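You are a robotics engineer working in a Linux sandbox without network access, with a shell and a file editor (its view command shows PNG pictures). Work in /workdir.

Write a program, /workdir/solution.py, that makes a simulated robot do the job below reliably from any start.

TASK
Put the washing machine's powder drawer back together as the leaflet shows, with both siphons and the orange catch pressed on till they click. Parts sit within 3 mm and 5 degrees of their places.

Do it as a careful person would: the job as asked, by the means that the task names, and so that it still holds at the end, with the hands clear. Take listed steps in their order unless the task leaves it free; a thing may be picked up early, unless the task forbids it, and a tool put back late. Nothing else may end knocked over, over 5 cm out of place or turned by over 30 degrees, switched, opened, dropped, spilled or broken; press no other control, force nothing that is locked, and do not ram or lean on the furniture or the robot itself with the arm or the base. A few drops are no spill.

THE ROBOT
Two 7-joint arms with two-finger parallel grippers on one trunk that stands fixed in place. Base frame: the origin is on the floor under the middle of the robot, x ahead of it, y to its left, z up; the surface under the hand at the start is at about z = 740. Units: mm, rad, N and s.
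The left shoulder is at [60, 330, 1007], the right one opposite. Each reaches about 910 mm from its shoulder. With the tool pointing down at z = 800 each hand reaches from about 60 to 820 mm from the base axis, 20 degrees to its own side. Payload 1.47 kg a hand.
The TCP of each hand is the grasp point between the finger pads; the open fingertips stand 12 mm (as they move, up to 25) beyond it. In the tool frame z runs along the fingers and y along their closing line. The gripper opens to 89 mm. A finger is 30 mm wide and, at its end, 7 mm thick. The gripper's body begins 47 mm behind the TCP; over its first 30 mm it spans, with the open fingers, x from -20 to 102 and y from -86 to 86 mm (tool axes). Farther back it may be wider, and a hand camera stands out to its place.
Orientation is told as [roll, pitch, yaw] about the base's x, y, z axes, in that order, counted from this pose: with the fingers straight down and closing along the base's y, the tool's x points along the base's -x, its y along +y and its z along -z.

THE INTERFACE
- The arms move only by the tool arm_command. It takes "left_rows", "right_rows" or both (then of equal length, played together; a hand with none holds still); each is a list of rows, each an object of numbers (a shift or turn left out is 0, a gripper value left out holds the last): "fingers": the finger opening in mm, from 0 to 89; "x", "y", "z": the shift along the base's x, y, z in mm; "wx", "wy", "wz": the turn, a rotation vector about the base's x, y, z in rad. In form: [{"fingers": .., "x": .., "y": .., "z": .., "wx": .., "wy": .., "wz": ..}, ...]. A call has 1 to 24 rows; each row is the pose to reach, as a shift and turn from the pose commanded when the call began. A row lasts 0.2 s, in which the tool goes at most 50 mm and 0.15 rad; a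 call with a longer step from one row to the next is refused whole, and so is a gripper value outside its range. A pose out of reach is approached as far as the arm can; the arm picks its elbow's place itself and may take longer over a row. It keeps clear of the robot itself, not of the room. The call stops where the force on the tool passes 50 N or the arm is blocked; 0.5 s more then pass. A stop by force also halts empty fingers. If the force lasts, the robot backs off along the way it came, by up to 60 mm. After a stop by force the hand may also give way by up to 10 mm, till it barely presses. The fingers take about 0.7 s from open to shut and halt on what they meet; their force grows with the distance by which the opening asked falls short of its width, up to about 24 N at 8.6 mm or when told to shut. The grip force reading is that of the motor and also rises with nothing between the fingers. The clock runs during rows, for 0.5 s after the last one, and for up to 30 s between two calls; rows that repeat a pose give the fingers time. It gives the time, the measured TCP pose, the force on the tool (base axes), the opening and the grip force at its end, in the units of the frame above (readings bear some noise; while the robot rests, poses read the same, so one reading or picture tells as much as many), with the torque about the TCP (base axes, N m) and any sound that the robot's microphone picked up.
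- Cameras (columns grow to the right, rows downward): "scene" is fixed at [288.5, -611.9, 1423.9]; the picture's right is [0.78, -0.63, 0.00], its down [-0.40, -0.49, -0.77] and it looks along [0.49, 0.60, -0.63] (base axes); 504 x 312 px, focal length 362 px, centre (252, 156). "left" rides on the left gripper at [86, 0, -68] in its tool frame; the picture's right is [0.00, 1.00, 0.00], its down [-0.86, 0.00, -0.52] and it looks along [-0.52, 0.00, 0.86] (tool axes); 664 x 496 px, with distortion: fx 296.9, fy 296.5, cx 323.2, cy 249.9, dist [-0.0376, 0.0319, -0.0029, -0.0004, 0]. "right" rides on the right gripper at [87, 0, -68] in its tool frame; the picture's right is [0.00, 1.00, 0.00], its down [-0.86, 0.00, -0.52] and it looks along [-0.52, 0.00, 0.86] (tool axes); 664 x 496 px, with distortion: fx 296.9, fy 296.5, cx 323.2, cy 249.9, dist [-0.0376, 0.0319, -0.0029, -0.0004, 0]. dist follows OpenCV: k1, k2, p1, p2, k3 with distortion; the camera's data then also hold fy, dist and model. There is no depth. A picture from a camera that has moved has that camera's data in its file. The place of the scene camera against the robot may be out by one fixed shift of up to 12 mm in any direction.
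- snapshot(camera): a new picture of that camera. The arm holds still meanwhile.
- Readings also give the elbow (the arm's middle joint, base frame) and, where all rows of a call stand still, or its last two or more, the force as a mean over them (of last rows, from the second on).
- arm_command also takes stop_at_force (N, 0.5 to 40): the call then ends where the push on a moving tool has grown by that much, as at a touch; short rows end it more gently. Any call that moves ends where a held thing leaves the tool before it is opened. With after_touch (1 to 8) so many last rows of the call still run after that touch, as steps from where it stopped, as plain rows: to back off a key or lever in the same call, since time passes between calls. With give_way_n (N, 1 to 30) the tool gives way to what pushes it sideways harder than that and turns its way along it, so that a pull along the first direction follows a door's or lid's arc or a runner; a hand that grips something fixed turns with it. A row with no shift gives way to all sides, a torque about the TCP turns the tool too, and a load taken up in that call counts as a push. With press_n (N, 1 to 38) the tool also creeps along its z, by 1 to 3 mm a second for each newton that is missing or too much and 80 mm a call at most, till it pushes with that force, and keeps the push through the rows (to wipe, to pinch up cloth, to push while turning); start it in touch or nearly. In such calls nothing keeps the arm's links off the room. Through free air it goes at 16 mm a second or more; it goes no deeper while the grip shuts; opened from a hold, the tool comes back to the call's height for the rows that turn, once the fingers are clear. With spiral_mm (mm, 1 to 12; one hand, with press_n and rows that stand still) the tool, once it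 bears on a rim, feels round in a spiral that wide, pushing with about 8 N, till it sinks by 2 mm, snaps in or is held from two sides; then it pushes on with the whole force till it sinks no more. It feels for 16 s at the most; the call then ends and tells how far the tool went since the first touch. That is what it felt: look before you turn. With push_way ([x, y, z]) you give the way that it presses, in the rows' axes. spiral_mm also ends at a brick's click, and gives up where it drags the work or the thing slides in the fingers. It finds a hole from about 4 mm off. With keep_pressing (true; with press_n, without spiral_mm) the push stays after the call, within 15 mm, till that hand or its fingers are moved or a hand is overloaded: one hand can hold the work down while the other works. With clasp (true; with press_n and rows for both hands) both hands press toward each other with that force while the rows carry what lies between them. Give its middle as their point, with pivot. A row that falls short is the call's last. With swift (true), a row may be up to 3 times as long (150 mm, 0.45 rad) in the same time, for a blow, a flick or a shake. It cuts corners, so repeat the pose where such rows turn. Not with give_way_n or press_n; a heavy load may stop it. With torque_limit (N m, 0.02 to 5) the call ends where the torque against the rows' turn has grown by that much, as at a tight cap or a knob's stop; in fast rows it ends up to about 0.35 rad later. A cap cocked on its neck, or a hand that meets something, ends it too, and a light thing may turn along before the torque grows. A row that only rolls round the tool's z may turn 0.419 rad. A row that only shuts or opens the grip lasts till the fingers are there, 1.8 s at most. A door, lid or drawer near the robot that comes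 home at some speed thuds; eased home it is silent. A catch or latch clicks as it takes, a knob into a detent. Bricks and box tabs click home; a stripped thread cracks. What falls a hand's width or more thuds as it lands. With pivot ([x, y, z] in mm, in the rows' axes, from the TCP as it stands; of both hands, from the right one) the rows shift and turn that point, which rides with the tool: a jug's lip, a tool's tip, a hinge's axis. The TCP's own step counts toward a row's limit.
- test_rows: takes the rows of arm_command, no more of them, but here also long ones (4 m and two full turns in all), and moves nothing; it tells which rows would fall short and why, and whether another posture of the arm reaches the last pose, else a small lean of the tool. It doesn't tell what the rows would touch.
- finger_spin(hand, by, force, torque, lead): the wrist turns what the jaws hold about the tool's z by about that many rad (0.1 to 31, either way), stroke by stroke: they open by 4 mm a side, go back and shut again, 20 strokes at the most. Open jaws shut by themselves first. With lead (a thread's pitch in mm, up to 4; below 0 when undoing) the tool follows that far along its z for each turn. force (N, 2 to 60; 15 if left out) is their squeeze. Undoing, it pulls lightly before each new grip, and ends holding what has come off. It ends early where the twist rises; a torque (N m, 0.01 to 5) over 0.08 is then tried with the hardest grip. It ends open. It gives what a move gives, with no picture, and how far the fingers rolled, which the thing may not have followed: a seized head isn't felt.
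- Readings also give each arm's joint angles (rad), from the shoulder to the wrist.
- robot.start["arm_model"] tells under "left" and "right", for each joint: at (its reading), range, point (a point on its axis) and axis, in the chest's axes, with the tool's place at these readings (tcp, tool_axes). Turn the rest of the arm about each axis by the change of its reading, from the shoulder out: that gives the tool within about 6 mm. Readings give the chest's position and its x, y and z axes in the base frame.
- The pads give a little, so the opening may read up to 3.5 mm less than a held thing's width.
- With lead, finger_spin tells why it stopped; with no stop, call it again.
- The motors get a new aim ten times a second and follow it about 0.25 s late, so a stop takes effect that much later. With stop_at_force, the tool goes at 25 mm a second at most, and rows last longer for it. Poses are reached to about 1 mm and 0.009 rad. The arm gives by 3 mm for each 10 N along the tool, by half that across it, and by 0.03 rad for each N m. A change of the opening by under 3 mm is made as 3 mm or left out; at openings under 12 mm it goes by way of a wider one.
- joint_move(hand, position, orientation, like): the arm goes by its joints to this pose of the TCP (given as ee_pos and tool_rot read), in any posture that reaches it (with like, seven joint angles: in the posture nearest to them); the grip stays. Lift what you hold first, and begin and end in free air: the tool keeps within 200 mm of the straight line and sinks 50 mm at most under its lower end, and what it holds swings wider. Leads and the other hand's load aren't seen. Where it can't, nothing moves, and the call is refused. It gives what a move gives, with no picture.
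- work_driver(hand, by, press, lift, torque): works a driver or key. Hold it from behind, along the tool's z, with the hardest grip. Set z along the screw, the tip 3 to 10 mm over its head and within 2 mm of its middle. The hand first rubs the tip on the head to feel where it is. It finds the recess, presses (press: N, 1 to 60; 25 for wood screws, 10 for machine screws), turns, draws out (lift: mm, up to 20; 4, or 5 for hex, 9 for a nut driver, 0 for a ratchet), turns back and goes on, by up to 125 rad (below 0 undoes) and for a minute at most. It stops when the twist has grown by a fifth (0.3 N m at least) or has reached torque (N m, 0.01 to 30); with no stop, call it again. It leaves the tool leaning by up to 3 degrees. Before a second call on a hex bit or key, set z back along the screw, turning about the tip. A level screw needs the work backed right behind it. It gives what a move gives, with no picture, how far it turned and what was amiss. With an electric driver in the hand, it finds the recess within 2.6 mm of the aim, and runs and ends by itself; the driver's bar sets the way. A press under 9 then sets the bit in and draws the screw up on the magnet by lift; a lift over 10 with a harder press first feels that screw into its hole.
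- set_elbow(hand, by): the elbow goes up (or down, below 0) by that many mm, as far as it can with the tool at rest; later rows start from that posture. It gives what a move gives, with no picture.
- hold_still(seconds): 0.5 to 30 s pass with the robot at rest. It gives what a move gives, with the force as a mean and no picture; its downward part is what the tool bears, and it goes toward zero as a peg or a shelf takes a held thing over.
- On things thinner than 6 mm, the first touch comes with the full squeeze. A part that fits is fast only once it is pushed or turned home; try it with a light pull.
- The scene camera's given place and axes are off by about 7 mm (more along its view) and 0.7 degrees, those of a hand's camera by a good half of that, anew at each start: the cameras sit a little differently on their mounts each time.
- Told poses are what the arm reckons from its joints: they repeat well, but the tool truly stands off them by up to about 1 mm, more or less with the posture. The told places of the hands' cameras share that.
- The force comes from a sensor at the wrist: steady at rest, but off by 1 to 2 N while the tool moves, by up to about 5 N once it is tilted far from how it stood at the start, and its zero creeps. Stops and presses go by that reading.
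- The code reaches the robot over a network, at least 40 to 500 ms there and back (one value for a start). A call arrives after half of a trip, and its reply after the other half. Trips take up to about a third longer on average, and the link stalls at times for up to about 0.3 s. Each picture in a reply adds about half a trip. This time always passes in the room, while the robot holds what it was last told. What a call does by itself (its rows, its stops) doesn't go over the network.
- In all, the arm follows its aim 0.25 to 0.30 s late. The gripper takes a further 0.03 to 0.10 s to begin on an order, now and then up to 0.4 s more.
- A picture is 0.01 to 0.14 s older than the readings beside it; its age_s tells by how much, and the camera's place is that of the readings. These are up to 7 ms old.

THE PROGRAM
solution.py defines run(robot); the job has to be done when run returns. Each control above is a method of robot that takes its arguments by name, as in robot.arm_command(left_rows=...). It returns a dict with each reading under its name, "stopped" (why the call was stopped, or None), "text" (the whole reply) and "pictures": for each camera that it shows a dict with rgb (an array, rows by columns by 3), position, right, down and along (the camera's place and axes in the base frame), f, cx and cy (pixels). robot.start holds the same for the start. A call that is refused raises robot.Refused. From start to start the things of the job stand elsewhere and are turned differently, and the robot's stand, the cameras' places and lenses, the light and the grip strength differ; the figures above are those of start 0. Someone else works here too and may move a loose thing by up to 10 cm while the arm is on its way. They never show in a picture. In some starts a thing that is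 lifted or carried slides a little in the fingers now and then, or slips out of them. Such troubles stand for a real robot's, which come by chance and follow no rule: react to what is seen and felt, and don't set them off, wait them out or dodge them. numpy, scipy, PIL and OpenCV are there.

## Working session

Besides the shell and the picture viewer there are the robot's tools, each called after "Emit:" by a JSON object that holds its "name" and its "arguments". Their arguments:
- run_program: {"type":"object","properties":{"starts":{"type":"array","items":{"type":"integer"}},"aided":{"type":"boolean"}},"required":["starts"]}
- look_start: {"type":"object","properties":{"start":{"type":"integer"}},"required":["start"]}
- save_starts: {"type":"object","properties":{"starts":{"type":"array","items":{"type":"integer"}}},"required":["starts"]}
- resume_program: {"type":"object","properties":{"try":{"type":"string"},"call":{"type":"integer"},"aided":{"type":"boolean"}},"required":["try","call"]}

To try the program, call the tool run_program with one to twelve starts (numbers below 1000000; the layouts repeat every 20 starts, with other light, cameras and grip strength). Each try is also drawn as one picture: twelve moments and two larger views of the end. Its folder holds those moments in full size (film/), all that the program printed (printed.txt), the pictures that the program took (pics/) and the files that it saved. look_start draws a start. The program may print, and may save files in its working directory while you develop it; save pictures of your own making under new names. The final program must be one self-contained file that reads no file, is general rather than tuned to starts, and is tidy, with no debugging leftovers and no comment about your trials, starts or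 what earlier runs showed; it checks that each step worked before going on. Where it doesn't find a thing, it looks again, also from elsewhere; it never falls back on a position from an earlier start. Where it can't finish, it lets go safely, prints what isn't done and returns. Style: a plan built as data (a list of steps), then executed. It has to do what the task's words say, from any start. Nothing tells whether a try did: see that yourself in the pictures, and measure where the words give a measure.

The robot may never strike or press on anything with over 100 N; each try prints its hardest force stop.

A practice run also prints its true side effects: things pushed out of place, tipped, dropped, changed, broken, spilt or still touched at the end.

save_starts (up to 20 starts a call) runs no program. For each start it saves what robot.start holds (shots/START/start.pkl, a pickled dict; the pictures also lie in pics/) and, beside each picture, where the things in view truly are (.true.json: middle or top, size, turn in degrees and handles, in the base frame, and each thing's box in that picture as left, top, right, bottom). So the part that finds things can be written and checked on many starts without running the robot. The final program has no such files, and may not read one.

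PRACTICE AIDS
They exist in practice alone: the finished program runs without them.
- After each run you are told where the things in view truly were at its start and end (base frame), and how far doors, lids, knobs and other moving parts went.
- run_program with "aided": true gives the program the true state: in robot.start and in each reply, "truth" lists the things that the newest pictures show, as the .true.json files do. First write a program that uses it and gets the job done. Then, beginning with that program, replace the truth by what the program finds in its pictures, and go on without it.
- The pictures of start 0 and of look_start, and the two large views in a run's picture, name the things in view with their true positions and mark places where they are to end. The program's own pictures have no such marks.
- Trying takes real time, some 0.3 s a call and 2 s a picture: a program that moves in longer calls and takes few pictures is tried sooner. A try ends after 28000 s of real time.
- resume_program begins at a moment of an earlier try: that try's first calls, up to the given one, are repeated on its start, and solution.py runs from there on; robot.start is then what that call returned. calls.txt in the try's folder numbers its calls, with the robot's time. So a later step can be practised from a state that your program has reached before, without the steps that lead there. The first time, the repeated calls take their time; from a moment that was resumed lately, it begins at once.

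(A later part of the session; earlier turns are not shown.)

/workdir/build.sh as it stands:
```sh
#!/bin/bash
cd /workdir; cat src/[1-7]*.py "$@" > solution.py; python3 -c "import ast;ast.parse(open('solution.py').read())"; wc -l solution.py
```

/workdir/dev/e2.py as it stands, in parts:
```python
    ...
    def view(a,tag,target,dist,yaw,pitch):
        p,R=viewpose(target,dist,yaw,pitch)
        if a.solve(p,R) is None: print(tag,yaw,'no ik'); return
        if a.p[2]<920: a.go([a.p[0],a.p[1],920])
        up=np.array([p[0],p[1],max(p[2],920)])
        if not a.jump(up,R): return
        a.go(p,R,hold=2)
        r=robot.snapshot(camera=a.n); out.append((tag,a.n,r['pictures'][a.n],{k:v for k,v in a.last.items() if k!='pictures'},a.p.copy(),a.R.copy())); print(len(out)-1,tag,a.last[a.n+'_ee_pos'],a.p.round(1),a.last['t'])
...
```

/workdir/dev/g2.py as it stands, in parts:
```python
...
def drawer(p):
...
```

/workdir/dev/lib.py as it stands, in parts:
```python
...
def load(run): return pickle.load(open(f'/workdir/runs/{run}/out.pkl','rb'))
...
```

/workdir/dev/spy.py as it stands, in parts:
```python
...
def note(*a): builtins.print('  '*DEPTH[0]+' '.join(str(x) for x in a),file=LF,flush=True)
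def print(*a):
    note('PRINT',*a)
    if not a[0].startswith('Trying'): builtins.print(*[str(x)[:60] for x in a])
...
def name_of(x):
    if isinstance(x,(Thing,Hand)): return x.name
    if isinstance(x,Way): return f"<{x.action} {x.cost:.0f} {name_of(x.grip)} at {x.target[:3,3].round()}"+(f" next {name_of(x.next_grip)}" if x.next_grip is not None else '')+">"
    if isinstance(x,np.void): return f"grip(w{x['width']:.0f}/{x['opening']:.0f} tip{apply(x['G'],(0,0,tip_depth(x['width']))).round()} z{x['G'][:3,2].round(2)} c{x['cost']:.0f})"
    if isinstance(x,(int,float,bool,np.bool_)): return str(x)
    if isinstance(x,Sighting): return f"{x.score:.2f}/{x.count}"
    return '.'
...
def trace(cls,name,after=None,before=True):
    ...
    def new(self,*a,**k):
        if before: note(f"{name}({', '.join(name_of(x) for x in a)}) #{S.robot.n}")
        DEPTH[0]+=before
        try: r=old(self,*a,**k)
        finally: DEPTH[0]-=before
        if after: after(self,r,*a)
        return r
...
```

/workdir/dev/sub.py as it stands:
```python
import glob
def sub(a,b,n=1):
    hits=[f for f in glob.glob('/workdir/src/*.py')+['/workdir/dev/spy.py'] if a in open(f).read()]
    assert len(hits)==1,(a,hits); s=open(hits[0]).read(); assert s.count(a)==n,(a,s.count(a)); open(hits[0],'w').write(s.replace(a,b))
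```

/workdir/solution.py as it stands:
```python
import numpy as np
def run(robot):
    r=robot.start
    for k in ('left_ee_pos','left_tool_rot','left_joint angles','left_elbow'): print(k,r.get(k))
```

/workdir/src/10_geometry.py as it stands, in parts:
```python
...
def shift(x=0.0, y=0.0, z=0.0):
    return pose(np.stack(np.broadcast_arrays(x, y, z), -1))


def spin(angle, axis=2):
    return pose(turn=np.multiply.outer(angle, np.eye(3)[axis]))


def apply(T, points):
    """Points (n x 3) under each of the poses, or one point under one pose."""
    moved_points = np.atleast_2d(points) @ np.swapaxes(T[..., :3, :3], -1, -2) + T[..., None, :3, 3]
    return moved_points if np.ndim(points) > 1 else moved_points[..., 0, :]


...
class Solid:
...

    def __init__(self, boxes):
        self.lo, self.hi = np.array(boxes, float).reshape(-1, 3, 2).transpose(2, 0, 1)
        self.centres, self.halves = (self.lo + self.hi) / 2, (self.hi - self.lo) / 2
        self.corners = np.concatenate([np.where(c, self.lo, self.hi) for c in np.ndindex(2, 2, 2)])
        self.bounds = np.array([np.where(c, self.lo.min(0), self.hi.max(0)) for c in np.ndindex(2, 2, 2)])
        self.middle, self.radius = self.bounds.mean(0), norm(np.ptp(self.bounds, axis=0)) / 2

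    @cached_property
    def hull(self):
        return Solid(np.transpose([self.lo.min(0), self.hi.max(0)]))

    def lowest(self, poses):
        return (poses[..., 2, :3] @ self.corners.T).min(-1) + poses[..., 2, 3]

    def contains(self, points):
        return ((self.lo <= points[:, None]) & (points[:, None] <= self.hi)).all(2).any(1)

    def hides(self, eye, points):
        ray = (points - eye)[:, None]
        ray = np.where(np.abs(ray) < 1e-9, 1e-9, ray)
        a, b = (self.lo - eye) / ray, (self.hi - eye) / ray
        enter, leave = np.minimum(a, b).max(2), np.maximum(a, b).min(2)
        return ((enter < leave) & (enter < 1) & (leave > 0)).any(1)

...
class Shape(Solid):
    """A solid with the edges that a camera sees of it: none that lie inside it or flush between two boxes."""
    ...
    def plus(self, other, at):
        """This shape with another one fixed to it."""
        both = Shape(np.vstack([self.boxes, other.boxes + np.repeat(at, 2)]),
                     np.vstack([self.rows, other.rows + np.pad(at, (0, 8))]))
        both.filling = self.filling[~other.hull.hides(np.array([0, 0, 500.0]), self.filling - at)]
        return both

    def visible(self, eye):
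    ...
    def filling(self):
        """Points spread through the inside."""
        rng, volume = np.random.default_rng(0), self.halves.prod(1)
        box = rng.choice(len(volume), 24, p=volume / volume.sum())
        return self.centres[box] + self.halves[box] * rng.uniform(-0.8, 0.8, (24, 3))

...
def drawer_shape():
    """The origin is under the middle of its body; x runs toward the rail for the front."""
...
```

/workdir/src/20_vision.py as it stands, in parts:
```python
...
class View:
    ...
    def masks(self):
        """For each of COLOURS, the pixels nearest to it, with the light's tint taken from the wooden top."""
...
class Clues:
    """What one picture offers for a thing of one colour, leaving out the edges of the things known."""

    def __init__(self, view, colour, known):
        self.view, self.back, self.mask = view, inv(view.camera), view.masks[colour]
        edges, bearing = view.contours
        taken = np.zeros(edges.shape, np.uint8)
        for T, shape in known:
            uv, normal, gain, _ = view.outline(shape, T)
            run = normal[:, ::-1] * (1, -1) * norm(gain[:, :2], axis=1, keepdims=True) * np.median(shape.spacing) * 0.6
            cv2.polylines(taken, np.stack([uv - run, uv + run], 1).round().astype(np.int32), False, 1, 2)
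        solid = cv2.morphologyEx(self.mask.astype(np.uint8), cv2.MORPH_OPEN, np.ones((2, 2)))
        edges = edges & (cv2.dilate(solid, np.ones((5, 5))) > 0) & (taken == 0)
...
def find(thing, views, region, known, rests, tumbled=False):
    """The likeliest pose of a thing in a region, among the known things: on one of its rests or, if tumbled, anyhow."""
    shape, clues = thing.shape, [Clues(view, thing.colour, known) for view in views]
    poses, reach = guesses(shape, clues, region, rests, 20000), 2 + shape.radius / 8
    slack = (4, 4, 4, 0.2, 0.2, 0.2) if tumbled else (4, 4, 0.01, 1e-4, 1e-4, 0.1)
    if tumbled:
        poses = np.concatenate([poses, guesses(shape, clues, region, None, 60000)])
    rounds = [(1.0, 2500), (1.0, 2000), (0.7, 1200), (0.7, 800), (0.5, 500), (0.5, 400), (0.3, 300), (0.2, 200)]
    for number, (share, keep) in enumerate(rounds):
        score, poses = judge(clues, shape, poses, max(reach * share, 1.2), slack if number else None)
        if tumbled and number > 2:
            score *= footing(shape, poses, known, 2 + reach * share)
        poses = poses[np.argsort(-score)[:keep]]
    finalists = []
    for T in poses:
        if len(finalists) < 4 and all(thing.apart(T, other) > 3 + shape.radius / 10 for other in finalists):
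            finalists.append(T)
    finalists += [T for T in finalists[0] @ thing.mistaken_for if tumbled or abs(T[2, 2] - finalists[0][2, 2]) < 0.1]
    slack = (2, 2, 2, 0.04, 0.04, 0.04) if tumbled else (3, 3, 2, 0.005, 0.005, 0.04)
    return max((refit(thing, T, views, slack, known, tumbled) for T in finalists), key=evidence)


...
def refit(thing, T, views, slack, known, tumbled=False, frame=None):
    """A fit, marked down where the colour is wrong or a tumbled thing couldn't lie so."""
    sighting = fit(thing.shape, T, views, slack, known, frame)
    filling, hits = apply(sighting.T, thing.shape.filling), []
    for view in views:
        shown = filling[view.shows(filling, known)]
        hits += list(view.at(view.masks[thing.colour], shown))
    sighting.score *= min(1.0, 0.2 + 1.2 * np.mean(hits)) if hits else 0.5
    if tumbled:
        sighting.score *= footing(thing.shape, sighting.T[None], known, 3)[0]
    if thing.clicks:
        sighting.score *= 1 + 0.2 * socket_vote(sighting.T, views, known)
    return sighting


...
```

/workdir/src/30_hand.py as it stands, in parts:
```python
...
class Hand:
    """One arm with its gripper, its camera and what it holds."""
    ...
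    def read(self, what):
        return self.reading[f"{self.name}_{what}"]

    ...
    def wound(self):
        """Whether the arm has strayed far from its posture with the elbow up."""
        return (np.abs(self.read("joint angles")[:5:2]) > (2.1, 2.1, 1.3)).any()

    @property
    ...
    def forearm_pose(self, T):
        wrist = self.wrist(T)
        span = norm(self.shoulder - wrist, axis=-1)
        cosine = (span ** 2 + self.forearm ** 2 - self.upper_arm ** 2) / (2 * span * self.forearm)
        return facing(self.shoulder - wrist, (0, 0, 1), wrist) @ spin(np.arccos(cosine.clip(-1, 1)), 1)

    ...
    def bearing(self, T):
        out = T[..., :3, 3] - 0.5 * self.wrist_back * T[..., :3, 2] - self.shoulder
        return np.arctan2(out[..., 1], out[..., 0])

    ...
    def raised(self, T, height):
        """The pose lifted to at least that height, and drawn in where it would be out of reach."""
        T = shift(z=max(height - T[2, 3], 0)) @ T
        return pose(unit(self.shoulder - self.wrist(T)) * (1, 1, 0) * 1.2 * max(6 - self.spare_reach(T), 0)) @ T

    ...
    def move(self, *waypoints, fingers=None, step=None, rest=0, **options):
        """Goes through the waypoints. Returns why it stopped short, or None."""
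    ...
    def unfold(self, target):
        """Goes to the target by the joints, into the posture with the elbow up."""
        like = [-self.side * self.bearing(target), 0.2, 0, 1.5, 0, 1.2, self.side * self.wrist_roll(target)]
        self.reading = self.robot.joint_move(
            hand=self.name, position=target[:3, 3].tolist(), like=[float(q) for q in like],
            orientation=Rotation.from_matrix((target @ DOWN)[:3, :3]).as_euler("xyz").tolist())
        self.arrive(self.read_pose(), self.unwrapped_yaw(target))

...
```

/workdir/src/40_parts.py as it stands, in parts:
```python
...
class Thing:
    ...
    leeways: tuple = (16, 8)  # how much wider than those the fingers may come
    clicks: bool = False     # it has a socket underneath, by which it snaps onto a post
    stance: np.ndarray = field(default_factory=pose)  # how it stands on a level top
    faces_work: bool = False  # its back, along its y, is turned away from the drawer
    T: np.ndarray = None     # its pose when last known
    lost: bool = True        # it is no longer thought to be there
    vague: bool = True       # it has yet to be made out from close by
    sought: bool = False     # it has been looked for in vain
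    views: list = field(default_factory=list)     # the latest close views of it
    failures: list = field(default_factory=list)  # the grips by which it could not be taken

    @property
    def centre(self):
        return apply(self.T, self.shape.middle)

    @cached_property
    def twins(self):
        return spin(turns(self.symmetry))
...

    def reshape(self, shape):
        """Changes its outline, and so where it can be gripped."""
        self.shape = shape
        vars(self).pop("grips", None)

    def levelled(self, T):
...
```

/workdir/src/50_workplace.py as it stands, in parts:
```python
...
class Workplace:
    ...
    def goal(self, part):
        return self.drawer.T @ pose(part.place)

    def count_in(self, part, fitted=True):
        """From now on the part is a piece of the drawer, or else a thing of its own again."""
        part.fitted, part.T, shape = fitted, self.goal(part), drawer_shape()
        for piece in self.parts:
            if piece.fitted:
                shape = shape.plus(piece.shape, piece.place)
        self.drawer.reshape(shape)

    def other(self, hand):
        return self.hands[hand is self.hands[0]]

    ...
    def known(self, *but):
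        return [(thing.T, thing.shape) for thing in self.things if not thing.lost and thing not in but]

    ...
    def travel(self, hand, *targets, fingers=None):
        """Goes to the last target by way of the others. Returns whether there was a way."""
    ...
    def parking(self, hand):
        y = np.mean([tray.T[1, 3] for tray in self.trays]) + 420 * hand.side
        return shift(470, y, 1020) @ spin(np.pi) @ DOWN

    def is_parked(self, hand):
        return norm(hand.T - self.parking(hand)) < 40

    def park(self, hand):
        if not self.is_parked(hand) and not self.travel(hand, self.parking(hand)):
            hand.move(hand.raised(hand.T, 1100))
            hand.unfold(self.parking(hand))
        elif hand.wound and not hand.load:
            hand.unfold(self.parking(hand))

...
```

```bash
cd /workdir/dev && python - <<'E'
from sub import sub
sub('''        both = Shape(np.vstack([self.boxes, other.boxes + np.repeat(at, 2)]),
                     np.vstack([self.rows, other.rows + np.pad(at, (0, 8))]))
        both.filling = self.filling[~other.hull.hides(np.array([0, 0, 500.0]), self.filling - at)]
        return both
''','''        return Shape(np.vstack([self.boxes, other.boxes + np.repeat(at, 2)]),
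                     np.vstack([self.rows, other.rows + np.pad(at, (0, 8))]))
''')
sub('''    @cached_property
    def contours(self):''','''    def mask(self, thing):
        """The pixels in any of a thing's colours."""
        return np.any([self.masks[piece.colour] for piece in (thing, *thing.pieces)], 0)

    @cached_property
    def contours(self):''')
sub('''    """What one picture offers for a thing of one colour, leaving out the edges of the things known."""

    def __init__(self, view, colour, known):
        self.view, self.back, self.mask = view, inv(view.camera), view.masks[colour]''','''    """What one picture offers for a thing, leaving out the edges of the things known."""

    def __init__(self, view, thing, known):
        self.view, self.back, self.mask = view, inv(view.camera), view.mask(thing)''')
sub('Clues(view, thing.colour, known)','Clues(view, thing, known)')
sub('view.at(view.masks[thing.colour], shown)','view.at(view.mask(thing), shown)')
sub('''    def reshape(self, shape):
        """Changes its outline, and so where it can be gripped."""
        self.shape = shape
        vars(self).pop("grips", None)
''','''    def assemble(self, bare_shape, pieces):
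        """Takes the pieces into its outline, which changes where it can be gripped."""
        self.shape, self.pieces = bare_shape, pieces
        for piece in pieces:
            self.shape = self.shape.plus(piece.shape, piece.place)
        vars(self).pop("grips", None)
''')
sub('''    views: list = field(default_factory=list)     # the latest close views of it
''','''    pieces: list = field(default_factory=list)    # the parts fitted into it
    views: list = field(default_factory=list)     # the latest close views of it
''')
sub('''        part.fitted, part.T, shape = fitted, self.goal(part), drawer_shape()
        for piece in self.parts:
            if piece.fitted:
                shape = shape.plus(piece.shape, piece.place)
        self.drawer.reshape(shape)
''','''        part.fitted, part.T = fitted, self.goal(part)
        self.drawer.assemble(drawer_shape(), [piece for piece in self.parts if piece.fitted])
''')
sub('''        return (np.abs(self.read("joint angles")[:5:2]) > (2.1, 2.1, 1.3)).any()
''','''        swing, lift, twist, _, roll = self.read("joint angles")[:5]
        swivel = abs(swing + self.side * self.bearing(self.T))
        return swivel > (1.4 if lift > 0 else 0.9) or abs(twist) > 2.1 or abs(roll) > 1.3
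''')
sub('shift(470, y, 1020)','shift(560, y, 1000)')
sub('''        if not self.is_parked(hand) and not self.travel(hand, self.parking(hand)):
            hand.move(hand.raised(hand.T, 1100))
            hand.unfold(self.parking(hand))
        elif hand.wound and not hand.load:
''','''        wound = hand.wound
        if not self.is_parked(hand) and not self.travel(hand, self.parking(hand)):
            hand.move(hand.raised(hand.T, 1100))
            hand.unfold(self.parking(hand))
        elif (wound or hand.wound) and not hand.load:
''')
sub('''        if before: note(f"{name}({', '.join(name_of(x) for x in a)}) #{S.robot.n}")''','''        if before: note(f"{name}({', '.join(name_of(x) for x in a)}) #{S.robot.n}",*[np.round(x.read('joint angles')[:3],1) for x in a if isinstance(x,Hand)])''')
E
python - <<'E'
import os; os.chdir('/workdir/dev')
from lib import *
st=pickle.load(open(sorted(glob.glob('/workdir/shots/*/start.pkl'))[0],'rb'))
h=Hand(types.SimpleNamespace(start=st),'left')
for x,y,z in((470,420,1020),(560,420,1000),(560,330,1000),(540,330,1000),(480,330,850)):
    T=shift(x,y,z)@spin(np.pi)@DOWN; F=h.forearm_pose(T); e=apply(F,(0,0,h.forearm))-h.shoulder; print(x,y,z,e.round(),np.arctan2(e[0],e[2]).round(2))
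E
cd /workdir; ./build.sh dev/spy.py
```

```text
470 420 1020 [ -5.  -1. 298.] -0.02
560 420 1000 [ 83.  15. 286.] 0.28
560 330 1000 [ 76.   0. 288.] 0.26
540 330 1000 [ 57.   0. 292.] 0.19
480 330 850 [ 57.   0. 292.] 0.19
1971 solution.py
```

Emit:
{"name": "run_program", "arguments": {"starts": [136,128,120,121,122,123,124], "aided": true}}

```text
start 136: the program ran to its end; ended at 850 s after 376 calls; force stops 0; side effects: none; picture: runs/029_start136/film.png
truly, at the start (base frame, mm): powder drawer middle [639.0, 15.0, 769.0], turned 97.0 degrees; liquid gate middle [715.0, 396.0, 775.0], turned -92.0 degrees; lane divider middle [712.0, 326.0, 775.0], turned -92.0 degrees; dosing insert middle [590.0, -245.0, 776.0], turned -90.0 degrees; softener lid middle [695.0, -255.0, 756.0], turned -90.0 degrees; drawer front middle [645.0, -355.0, 780.0], turned -90.0 degrees; softener siphon middle [709.0, 256.0, 763.0], turned -92.0 degrees; bleach siphon middle [614.0, 390.0, 763.0], turned -92.0 degrees; release catch middle [610.0, 290.0, 751.0], turned -92.0 degrees; blue parts tray middle [667.0, 328.0, 749.0], turned -92.0 degrees; teal parts tray middle [645.0, -290.0, 746.0], turned -90.0 degrees
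truly, at the end (base frame, mm): powder drawer middle [560.0, 15.0, 769.0], turned -90.0 degrees; liquid gate middle [528.0, 49.0, 775.0], turned -90.0 degrees; lane divider middle [591.0, 24.0, 775.0], turned -91.0 degrees; dosing insert middle [528.0, -74.0, 776.0], turned -90.0 degrees; softener lid middle [591.0, -47.0, 795.0], turned -91.0 degrees; drawer front middle [559.0, -116.0, 778.0], turned -90.0 degrees; softener siphon middle [591.0, -21.0, 767.0], turned -104.0 degrees; teal parts tray middle [645.0, -290.0, 746.0], turned -90.0 degrees; blue parts tray middle [667.0, 327.0, 749.0], turned -92.0 degrees; yellow t-shirt middle [933.0, -405.0, 776.0], its own corners (two of the hem, then the upper outer ends) [[854.0, -410.0, 745.0], [926.0, -402.0, 745.0], [983.0, -504.0, 745.0], [878.0, -329.0, 745.0]], the middle of its top edge [1017.0, -428.0, 749.0], 21% lying open; small washing tub middle [930.0, -415.0, 785.0], turned -90.0 degrees
The drawer is back together.

start 128: the program ran to its end; ended at 874 s after 365 calls; force stops 0; side effects: none; picture: runs/029_start128/film.png
truly, at the start (base frame, mm): powder drawer middle [736.0, -2.0, 769.0], turned 166.0 degrees; liquid gate middle [590.0, -390.0, 775.0], turned 90.0 degrees; lane divider middle [590.0, -320.0, 775.0], turned 90.0 degrees; dosing insert middle [706.0, 268.0, 776.0], turned 94.0 degrees; softener lid middle [600.0, 270.0, 756.0], turned 94.0 degrees; drawer front middle [643.0, 374.0, 780.0], turned 94.0 degrees; softener siphon middle [590.0, -250.0, 763.0], turned 90.0 degrees; bleach siphon middle [690.0, -380.0, 763.0], turned 90.0 degrees; release catch middle [727.0, -355.0, 751.0], turned 170.0 degrees; drawer leaflet middle [391.0,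 -11.0, 873.0], turned 92.0 degrees; blue parts tray middle [635.0, -320.0, 749.0], turned 90.0 degrees; teal parts tray middle [648.0, 309.0, 746.0], turned 94.0 degrees; yellow t-shirt middle [367.0, 406.0, 776.0], its own corners (two of the hem, then the upper outer ends) [[446.0, 410.0, 745.0], [374.0, 402.0, 745.0], [318.0, 504.0, 745.0], [422.0, 329.0, 745.0]], the middle of its top edge [283.0, 429.0, 749.0], 21% lying open; small washing tub middle [370.0, 415.0, 785.0], turned 90.0 degrees
truly, at the end (base frame, mm): powder drawer middle [639.0, 1.0, 769.0], turned 90.0 degrees; liquid gate middle [671.0, -33.0, 775.0], turned 91.0 degrees; lane divider middle [608.0, -8.0, 775.0], turned 90.0 degrees; dosing insert middle [671.0, 91.0, 776.0], turned 90.0 degrees; softener lid middle [608.0, 64.0, 795.0], turned 90.0 degrees; drawer front middle [640.0, 133.0, 778.0], turned 90.0 degrees; bleach siphon middle [608.0, -63.0, 767.0], turned 99.0 degrees; release catch middle [640.0, -115.0, 797.0], turned -89.0 degrees; blue parts tray middle [634.0, -318.0, 749.0], turned 90.0 degrees; teal parts tray middle [647.0, 309.0, 746.0], turned 94.0 degrees; yellow t-shirt middle [367.0, 406.0, 776.0], its own corners (two of the hem, then the upper outer ends) [[446.0, 410.0, 745.0], [374.0, 402.0, 745.0], [318.0, 504.0, 745.0], [422.0, 329.0, 745.0]], the middle of its top edge [283.0, 429.0, 749.0], 21% lying open; small washing tub middle [370.0, 415.0, 785.0], turned 90.0 degrees
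The drawer is back together.

start 120: the program ran to its end; ended at 1016 s after 392 calls; force stops 0; side effects: none; picture: runs/029_start120/film.png
truly, at the start (base frame, mm): powder drawer middle [674.0, 38.0, 769.0], turned 172.0 degrees; liquid gate middle [768.0, 386.0, 775.0], turned -93.0 degrees; lane divider middle [765.0, 316.0, 775.0], turned -93.0 degrees; dosing insert middle [645.0, -248.0, 776.0], turned -94.0 degrees; softener lid middle [749.0, -266.0, 756.0], turned -94.0 degrees; drawer front middle [691.0, -362.0, 780.0], turned -94.0 degrees; softener siphon middle [762.0, 246.0, 763.0], turned -93.0 degrees; bleach siphon middle [668.0, 381.0, 763.0], turned -93.0 degrees; release catch middle [636.0, 337.0, 751.0], turned 21.0 degrees
truly, at the end (base frame, mm): powder drawer middle [568.0, 27.0, 769.0], turned -90.0 degrees; liquid gate middle [536.0, 61.0, 775.0], turned -90.0 degrees; lane divider middle [600.0, 35.0, 775.0], turned -90.0 degrees; dosing insert middle [537.0, -62.0, 776.0], turned -91.0 degrees; softener lid middle [600.0, -36.0, 795.0], turned -91.0 degrees; drawer front middle [568.0, -104.0, 778.0], turned -90.0 degrees; softener siphon middle [600.0, -9.0, 767.0], turned -101.0 degrees; teal parts tray middle [696.0, -297.0, 746.0], turned -94.0 degrees; blue parts tray middle [720.0, 318.0, 749.0], turned -93.0 degrees
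The drawer is back together.

start 121: the program ran to its end; ended at 851 s after 380 calls; force stops 0; side effects: none; picture: runs/029_start121/film.png
truly, at the start (base frame, mm): powder drawer middle [580.0, -81.0, 769.0], turned 17.0 degrees; liquid gate middle [654.0, 336.0, 775.0], turned -84.0 degrees; lane divider middle [661.0, 267.0, 775.0], turned -84.0 degrees; dosing insert middle [540.0, -345.0, 776.0], turned -90.0 degrees; softener lid middle [645.0, -355.0, 756.0], turned -90.0 degrees; drawer front middle [595.0, -455.0, 780.0], turned -90.0 degrees; softener siphon middle [668.0, 197.0, 763.0], turned -84.0 degrees; bleach siphon middle [556.0, 316.0, 763.0], turned -84.0 degrees; release catch middle [538.0, 244.0, 751.0], turned -155.0 degrees; teal parts tray middle [595.0, -390.0, 746.0], turned -90.0 degrees; blue parts tray middle [617.0, 262.0, 749.0], turned -84.0 degrees; drawer leaflet middle [859.0, -135.0, 873.0], turned -85.0 degrees
truly, at the end (base frame, mm): powder drawer middle [515.0, -50.0, 769.0], turned -90.0 degrees; liquid gate middle [484.0, -15.0, 775.0], turned -90.0 degrees; lane divider middle [547.0, -41.0, 775.0], turned -90.0 degrees; dosing insert middle [483.0, -139.0, 776.0], turned -90.0 degrees; softener lid middle [547.0, -112.0, 795.0], turned 90.0 degrees; drawer front middle [514.0, -181.0, 778.0], turned -90.0 degrees; softener siphon middle [547.0, -86.0, 767.0], turned -94.0 degrees; bleach siphon middle [548.0, 14.0, 767.0], turned -100.0 degrees; release catch middle [516.0, 66.0, 797.0], turned 90.0 degrees; teal parts tray middle [595.0, -390.0, 746.0], turned -90.0 degrees; blue parts tray middle [617.0, 262.0, 749.0], turned -84.0 degrees; yellow t-shirt middle [883.0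, -505.0, 776.0], its own corners (two of the hem, then the upper outer ends) [[804.0, -510.0, 745.0], [876.0, -502.0, 745.0], [933.0, -604.0, 745.0], [828.0, -429.0, 745.0]], the middle of its top edge [968.0, -528.0, 749.0], 21% lying open; small washing tub middle [880.0, -515.0, 785.0], turned -90.0 degrees
The drawer is back together.

start 122: the program ran to its end; ended at 1036 s after 441 calls; force stops 0; side effects: none; picture: runs/029_start122/film.png
truly, at the start (base frame, mm): powder drawer middle [619.0, -84.0, 769.0], turned -139.0 degrees; liquid gate middle [710.0, 290.0, 775.0], turned -90.0 degrees; lane divider middle [710.0, 220.0, 775.0], turned -90.0 degrees; dosing insert middle [592.0, -365.0, 776.0], turned -95.0 degrees; softener lid middle [695.0, -384.0, 756.0], turned -95.0 degrees; drawer front middle [636.0, -479.0, 780.0], turned -95.0 degrees; softener siphon middle [710.0, 150.0, 763.0], turned -90.0 degrees; bleach siphon middle [610.0, 280.0, 763.0], turned -90.0 degrees; release catch middle [579.0, 211.0, 751.0], turned 47.0 degrees; teal parts tray middle [642.0, -414.0, 746.0], turned -95.0 degrees; blue parts tray middle [665.0, 220.0, 749.0], turned -90.0 degrees
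truly, at the end (base frame, mm): powder drawer middle [547.0, -81.0, 769.0], turned -91.0 degrees; liquid gate middle [516.0, -47.0, 775.0], turned -91.0 degrees; lane divider middle [578.0, -73.0, 775.0], turned -91.0 degrees; dosing insert middle [513.0, -170.0, 776.0], turned -91.0 degrees; softener lid middle [578.0, -144.0, 795.0], turned -91.0 degrees; drawer front middle [546.0, -213.0, 778.0], turned -91.0 degrees; softener siphon middle [578.0, -118.0, 767.0], turned -85.0 degrees; release catch middle [548.0, 35.0, 797.0], turned 90.0 degrees; teal parts tray middle [642.0, -414.0, 746.0], turned -95.0 degrees; blue parts tray middle [665.0, 221.0, 749.0], turned -90.0 degrees; yellow t-shirt middle [933.0, -505.0, 776.0], its own corners (two of the hem, then the upper outer ends) [[854.0, -510.0, 745.0], [926.0, -502.0, 745.0], [983.0, -604.0, 745.0], [878.0, -429.0, 745.0]], the middle of its top edge [1018.0, -528.0, 749.0], 21% lying open; small washing tub middle [930.0, -515.0, 785.0], turned -90.0 degrees
The drawer is back together.

start 123: the program ran to its end; ended at 874 s after 377 calls; force stops 0; side effects: none; picture: runs/029_start123/film.png
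truly, at the start (base frame, mm): powder drawer middle [648.0, -11.0, 769.0], turned 146.0 degrees; liquid gate middle [696.0, 406.0, 775.0], turned -79.0 degrees; lane divider middle [710.0, 337.0, 775.0], turned -79.0 degrees; dosing insert middle [594.0, -268.0, 776.0], turned -83.0 degrees; softener lid middle [699.0, -266.0, 756.0], turned -83.0 degrees; drawer front middle [661.0, -371.0, 780.0], turned -83.0 degrees; softener siphon middle [723.0, 268.0, 763.0], turned -79.0 degrees; bleach siphon middle [600.0, 377.0, 763.0], turned -79.0 degrees; release catch middle [594.0, 317.0, 751.0], turned -23.0 degrees; blue parts tray middle [666.0, 329.0, 749.0], turned -79.0 degrees; teal parts tray middle [653.0, -307.0, 746.0], turned -83.0 degrees
truly, at the end (base frame, mm): powder drawer middle [565.0, 15.0, 769.0], turned -89.0 degrees; liquid gate middle [532.0, 49.0, 775.0], turned -89.0 degrees; lane divider middle [596.0, 25.0, 775.0], turned -89.0 degrees; dosing insert middle [535.0, -74.0, 776.0], turned -89.0 degrees; softener lid middle [598.0, -46.0, 795.0], turned 91.0 degrees; drawer front middle [567.0, -116.0, 778.0], turned -89.0 degrees; softener siphon middle [597.0, -20.0, 767.0], turned -95.0 degrees; bleach siphon middle [596.0, 80.0, 767.0], turned -99.0 degrees; release catch middle [564.0, 131.0, 797.0], turned -89.0 degrees; teal parts tray middle [653.0, -307.0, 746.0], turned -83.0 degrees; blue parts tray middle [666.0, 329.0, 749.0], turned -79.0 degrees; yellow t-shirt middle [933.0, -406.0, 776.0], its own corners (two of the hem, then the upper outer ends) [[854.0, -410.0, 745.0], [926.0, -402.0, 745.0], [982.0, -504.0, 745.0], [878.0, -329.0, 745.0]], the middle of its top edge [1017.0, -429.0, 749.0], 21% lying open; small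 washing tub middle [930.0, -415.0, 785.0], turned -90.0 degrees
The drawer is back together.

start 124: the program ran to its end; ended at 1664 s after 628 calls; force stops 0; side effects: none; picture: runs/029_start124/film.png
truly, at the start (base frame, mm): powder drawer middle [509.0, -16.0, 769.0], turned -40.0 degrees; liquid gate middle [660.0, 340.0, 775.0], turned -90.0 degrees; lane divider middle [660.0, 270.0, 775.0], turned -90.0 degrees; dosing insert middle [540.0, -295.0, 776.0], turned -90.0 degrees; softener lid middle [645.0, -305.0, 756.0], turned -90.0 degrees; drawer front middle [595.0, -405.0, 780.0], turned -90.0 degrees; softener siphon middle [660.0, 200.0, 763.0], turned -90.0 degrees; bleach siphon middle [560.0, 330.0, 763.0], turned -90.0 degrees; release catch middle [560.0, 230.0, 751.0], turned -90.0 degrees; teal parts tray middle [595.0, -340.0, 746.0], turned -90.0 degrees; blue parts tray middle [615.0, 270.0, 749.0], turned -90.0 degrees
truly, at the end (base frame, mm): powder drawer middle [514.0, -28.0, 769.0], turned -90.0 degrees; liquid gate middle [483.0, 6.0, 775.0], turned -90.0 degrees; lane divider middle [545.0, -19.0, 775.0], turned -90.0 degrees; dosing insert middle [482.0, -118.0, 776.0], turned -90.0 degrees; softener lid middle [545.0, -90.0, 795.0], turned -90.0 degrees; drawer front middle [513.0, -160.0, 778.0], turned -90.0 degrees; softener siphon middle [545.0, -64.0, 767.0], turned -100.0 degrees; bleach siphon middle [545.0, 36.0, 767.0], turned -101.0 degrees; release catch middle [514.0, 88.0, 797.0], turned -89.0 degrees; teal parts tray middle [595.0, -340.0, 746.0], turned -90.0 degrees; blue parts tray middle [615.0, 270.0, 749.0], turned -90.0 degrees; yellow t-shirt middle [883.0, -455.0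, 776.0], its own corners (two of the hem, then the upper outer ends) [[804.0, -460.0, 745.0], [876.0, -452.0, 745.0], [933.0, -554.0, 745.0], [828.0, -379.0, 745.0]], the middle of its top edge [967.0, -478.0, 749.0], 21% lying open; small washing tub middle [880.0, -465.0, 785.0], turned -90.0 degrees
The drawer is back together.
```

```bash
cd /workdir && ./build.sh && wc -l solution.py && python3 -c "import ast,sys; ast.parse(open('solution.py').read()); print('ok')" && (python3 -m pyflakes solution.py 2>&1 | head) ; cat dev/brief.sh; ls runs | tail -20
```

```text
1885 solution.py
1885 solution.py
ok
python3.13: No module named pyflakes
#!/bin/bash
# the notable lines of run logs
for d in "$@"; do echo "== $d"; grep -E 'PRINT|FINAL|END|NO ROUTE|REJECT|!!|hand_over|set_down|put_aside|Error|File|accept (leaflet|tub)|lower False|regauge False|in_place False' /workdir/runs/$d/log.txt | grep -v -E 'heard: snap|first touch|it sank and' | sed 's/^ *//; s/Trying to //' | cut -c1-${W:-170} | uniq -c | sed 's/^ *1 //' | (head -${N:-22}; echo ...; tail -3); done
023_start112
024_start112
025_start112
026_start112
027_start115
027_start116
027_start117
027_start118
027_start119
027_start125
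027_start126
027_start127
028_start116
029_start120
029_start121
029_start122
029_start123
029_start124
029_start128
029_start136
```

```bash
cd /workdir && W=150 N=30 dev/brief.sh 029_start124 2>&1 | head -80
```

```text
== 029_start124
accept leaflet 0.69/314 [870 -66 872] lean 27 yaw -85 | err [-22   4  -1] 0 -85
accept tub 0.55/607 [ 879 -458  785] lean 0 yaw 90
REJECT softener siphon 0.38/261 [660 201 763] lean 0 yaw 109 | err [93 21  0] 0 -93
!! 305 heard: thud
!! 305 stopped in row 21 (left hand): the held thing left the tool; the commanded pose is now the measured one
PRINT fit the release catch: the release catch slipped out of the left hand
      4 PRINT fit the release catch: the release catch cannot be reached
PRINT fit the release catch: the right hand met something on its way to the release catch
!! 560 heard: thud
!! 560 stopped in row 12 (right hand): the held thing left the tool; the commanded pose is now the measured one
PRINT fit the drawer front: the drawer front slipped out of the right hand
!! 581 stopped in row 9 (right hand): the held thing left the tool; the commanded pose is now the measured one
PRINT fit the drawer front: the drawer front slipped out of the right hand
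PRINT The drawer is back together.
FINAL ivider:[ 0 -1  0]t0 d gate:[0 1 0]t0 siphon:[ 0 -1  0]t0 siphon:[ 0 -1  0]t0 insert:[0 0 0]t0 er lid:[-1 -1  1]t0  catch:[0 0 0]t0  front:[ 0 -1
END t 1663.4 cpu 263.92254192 pics 182
...
```

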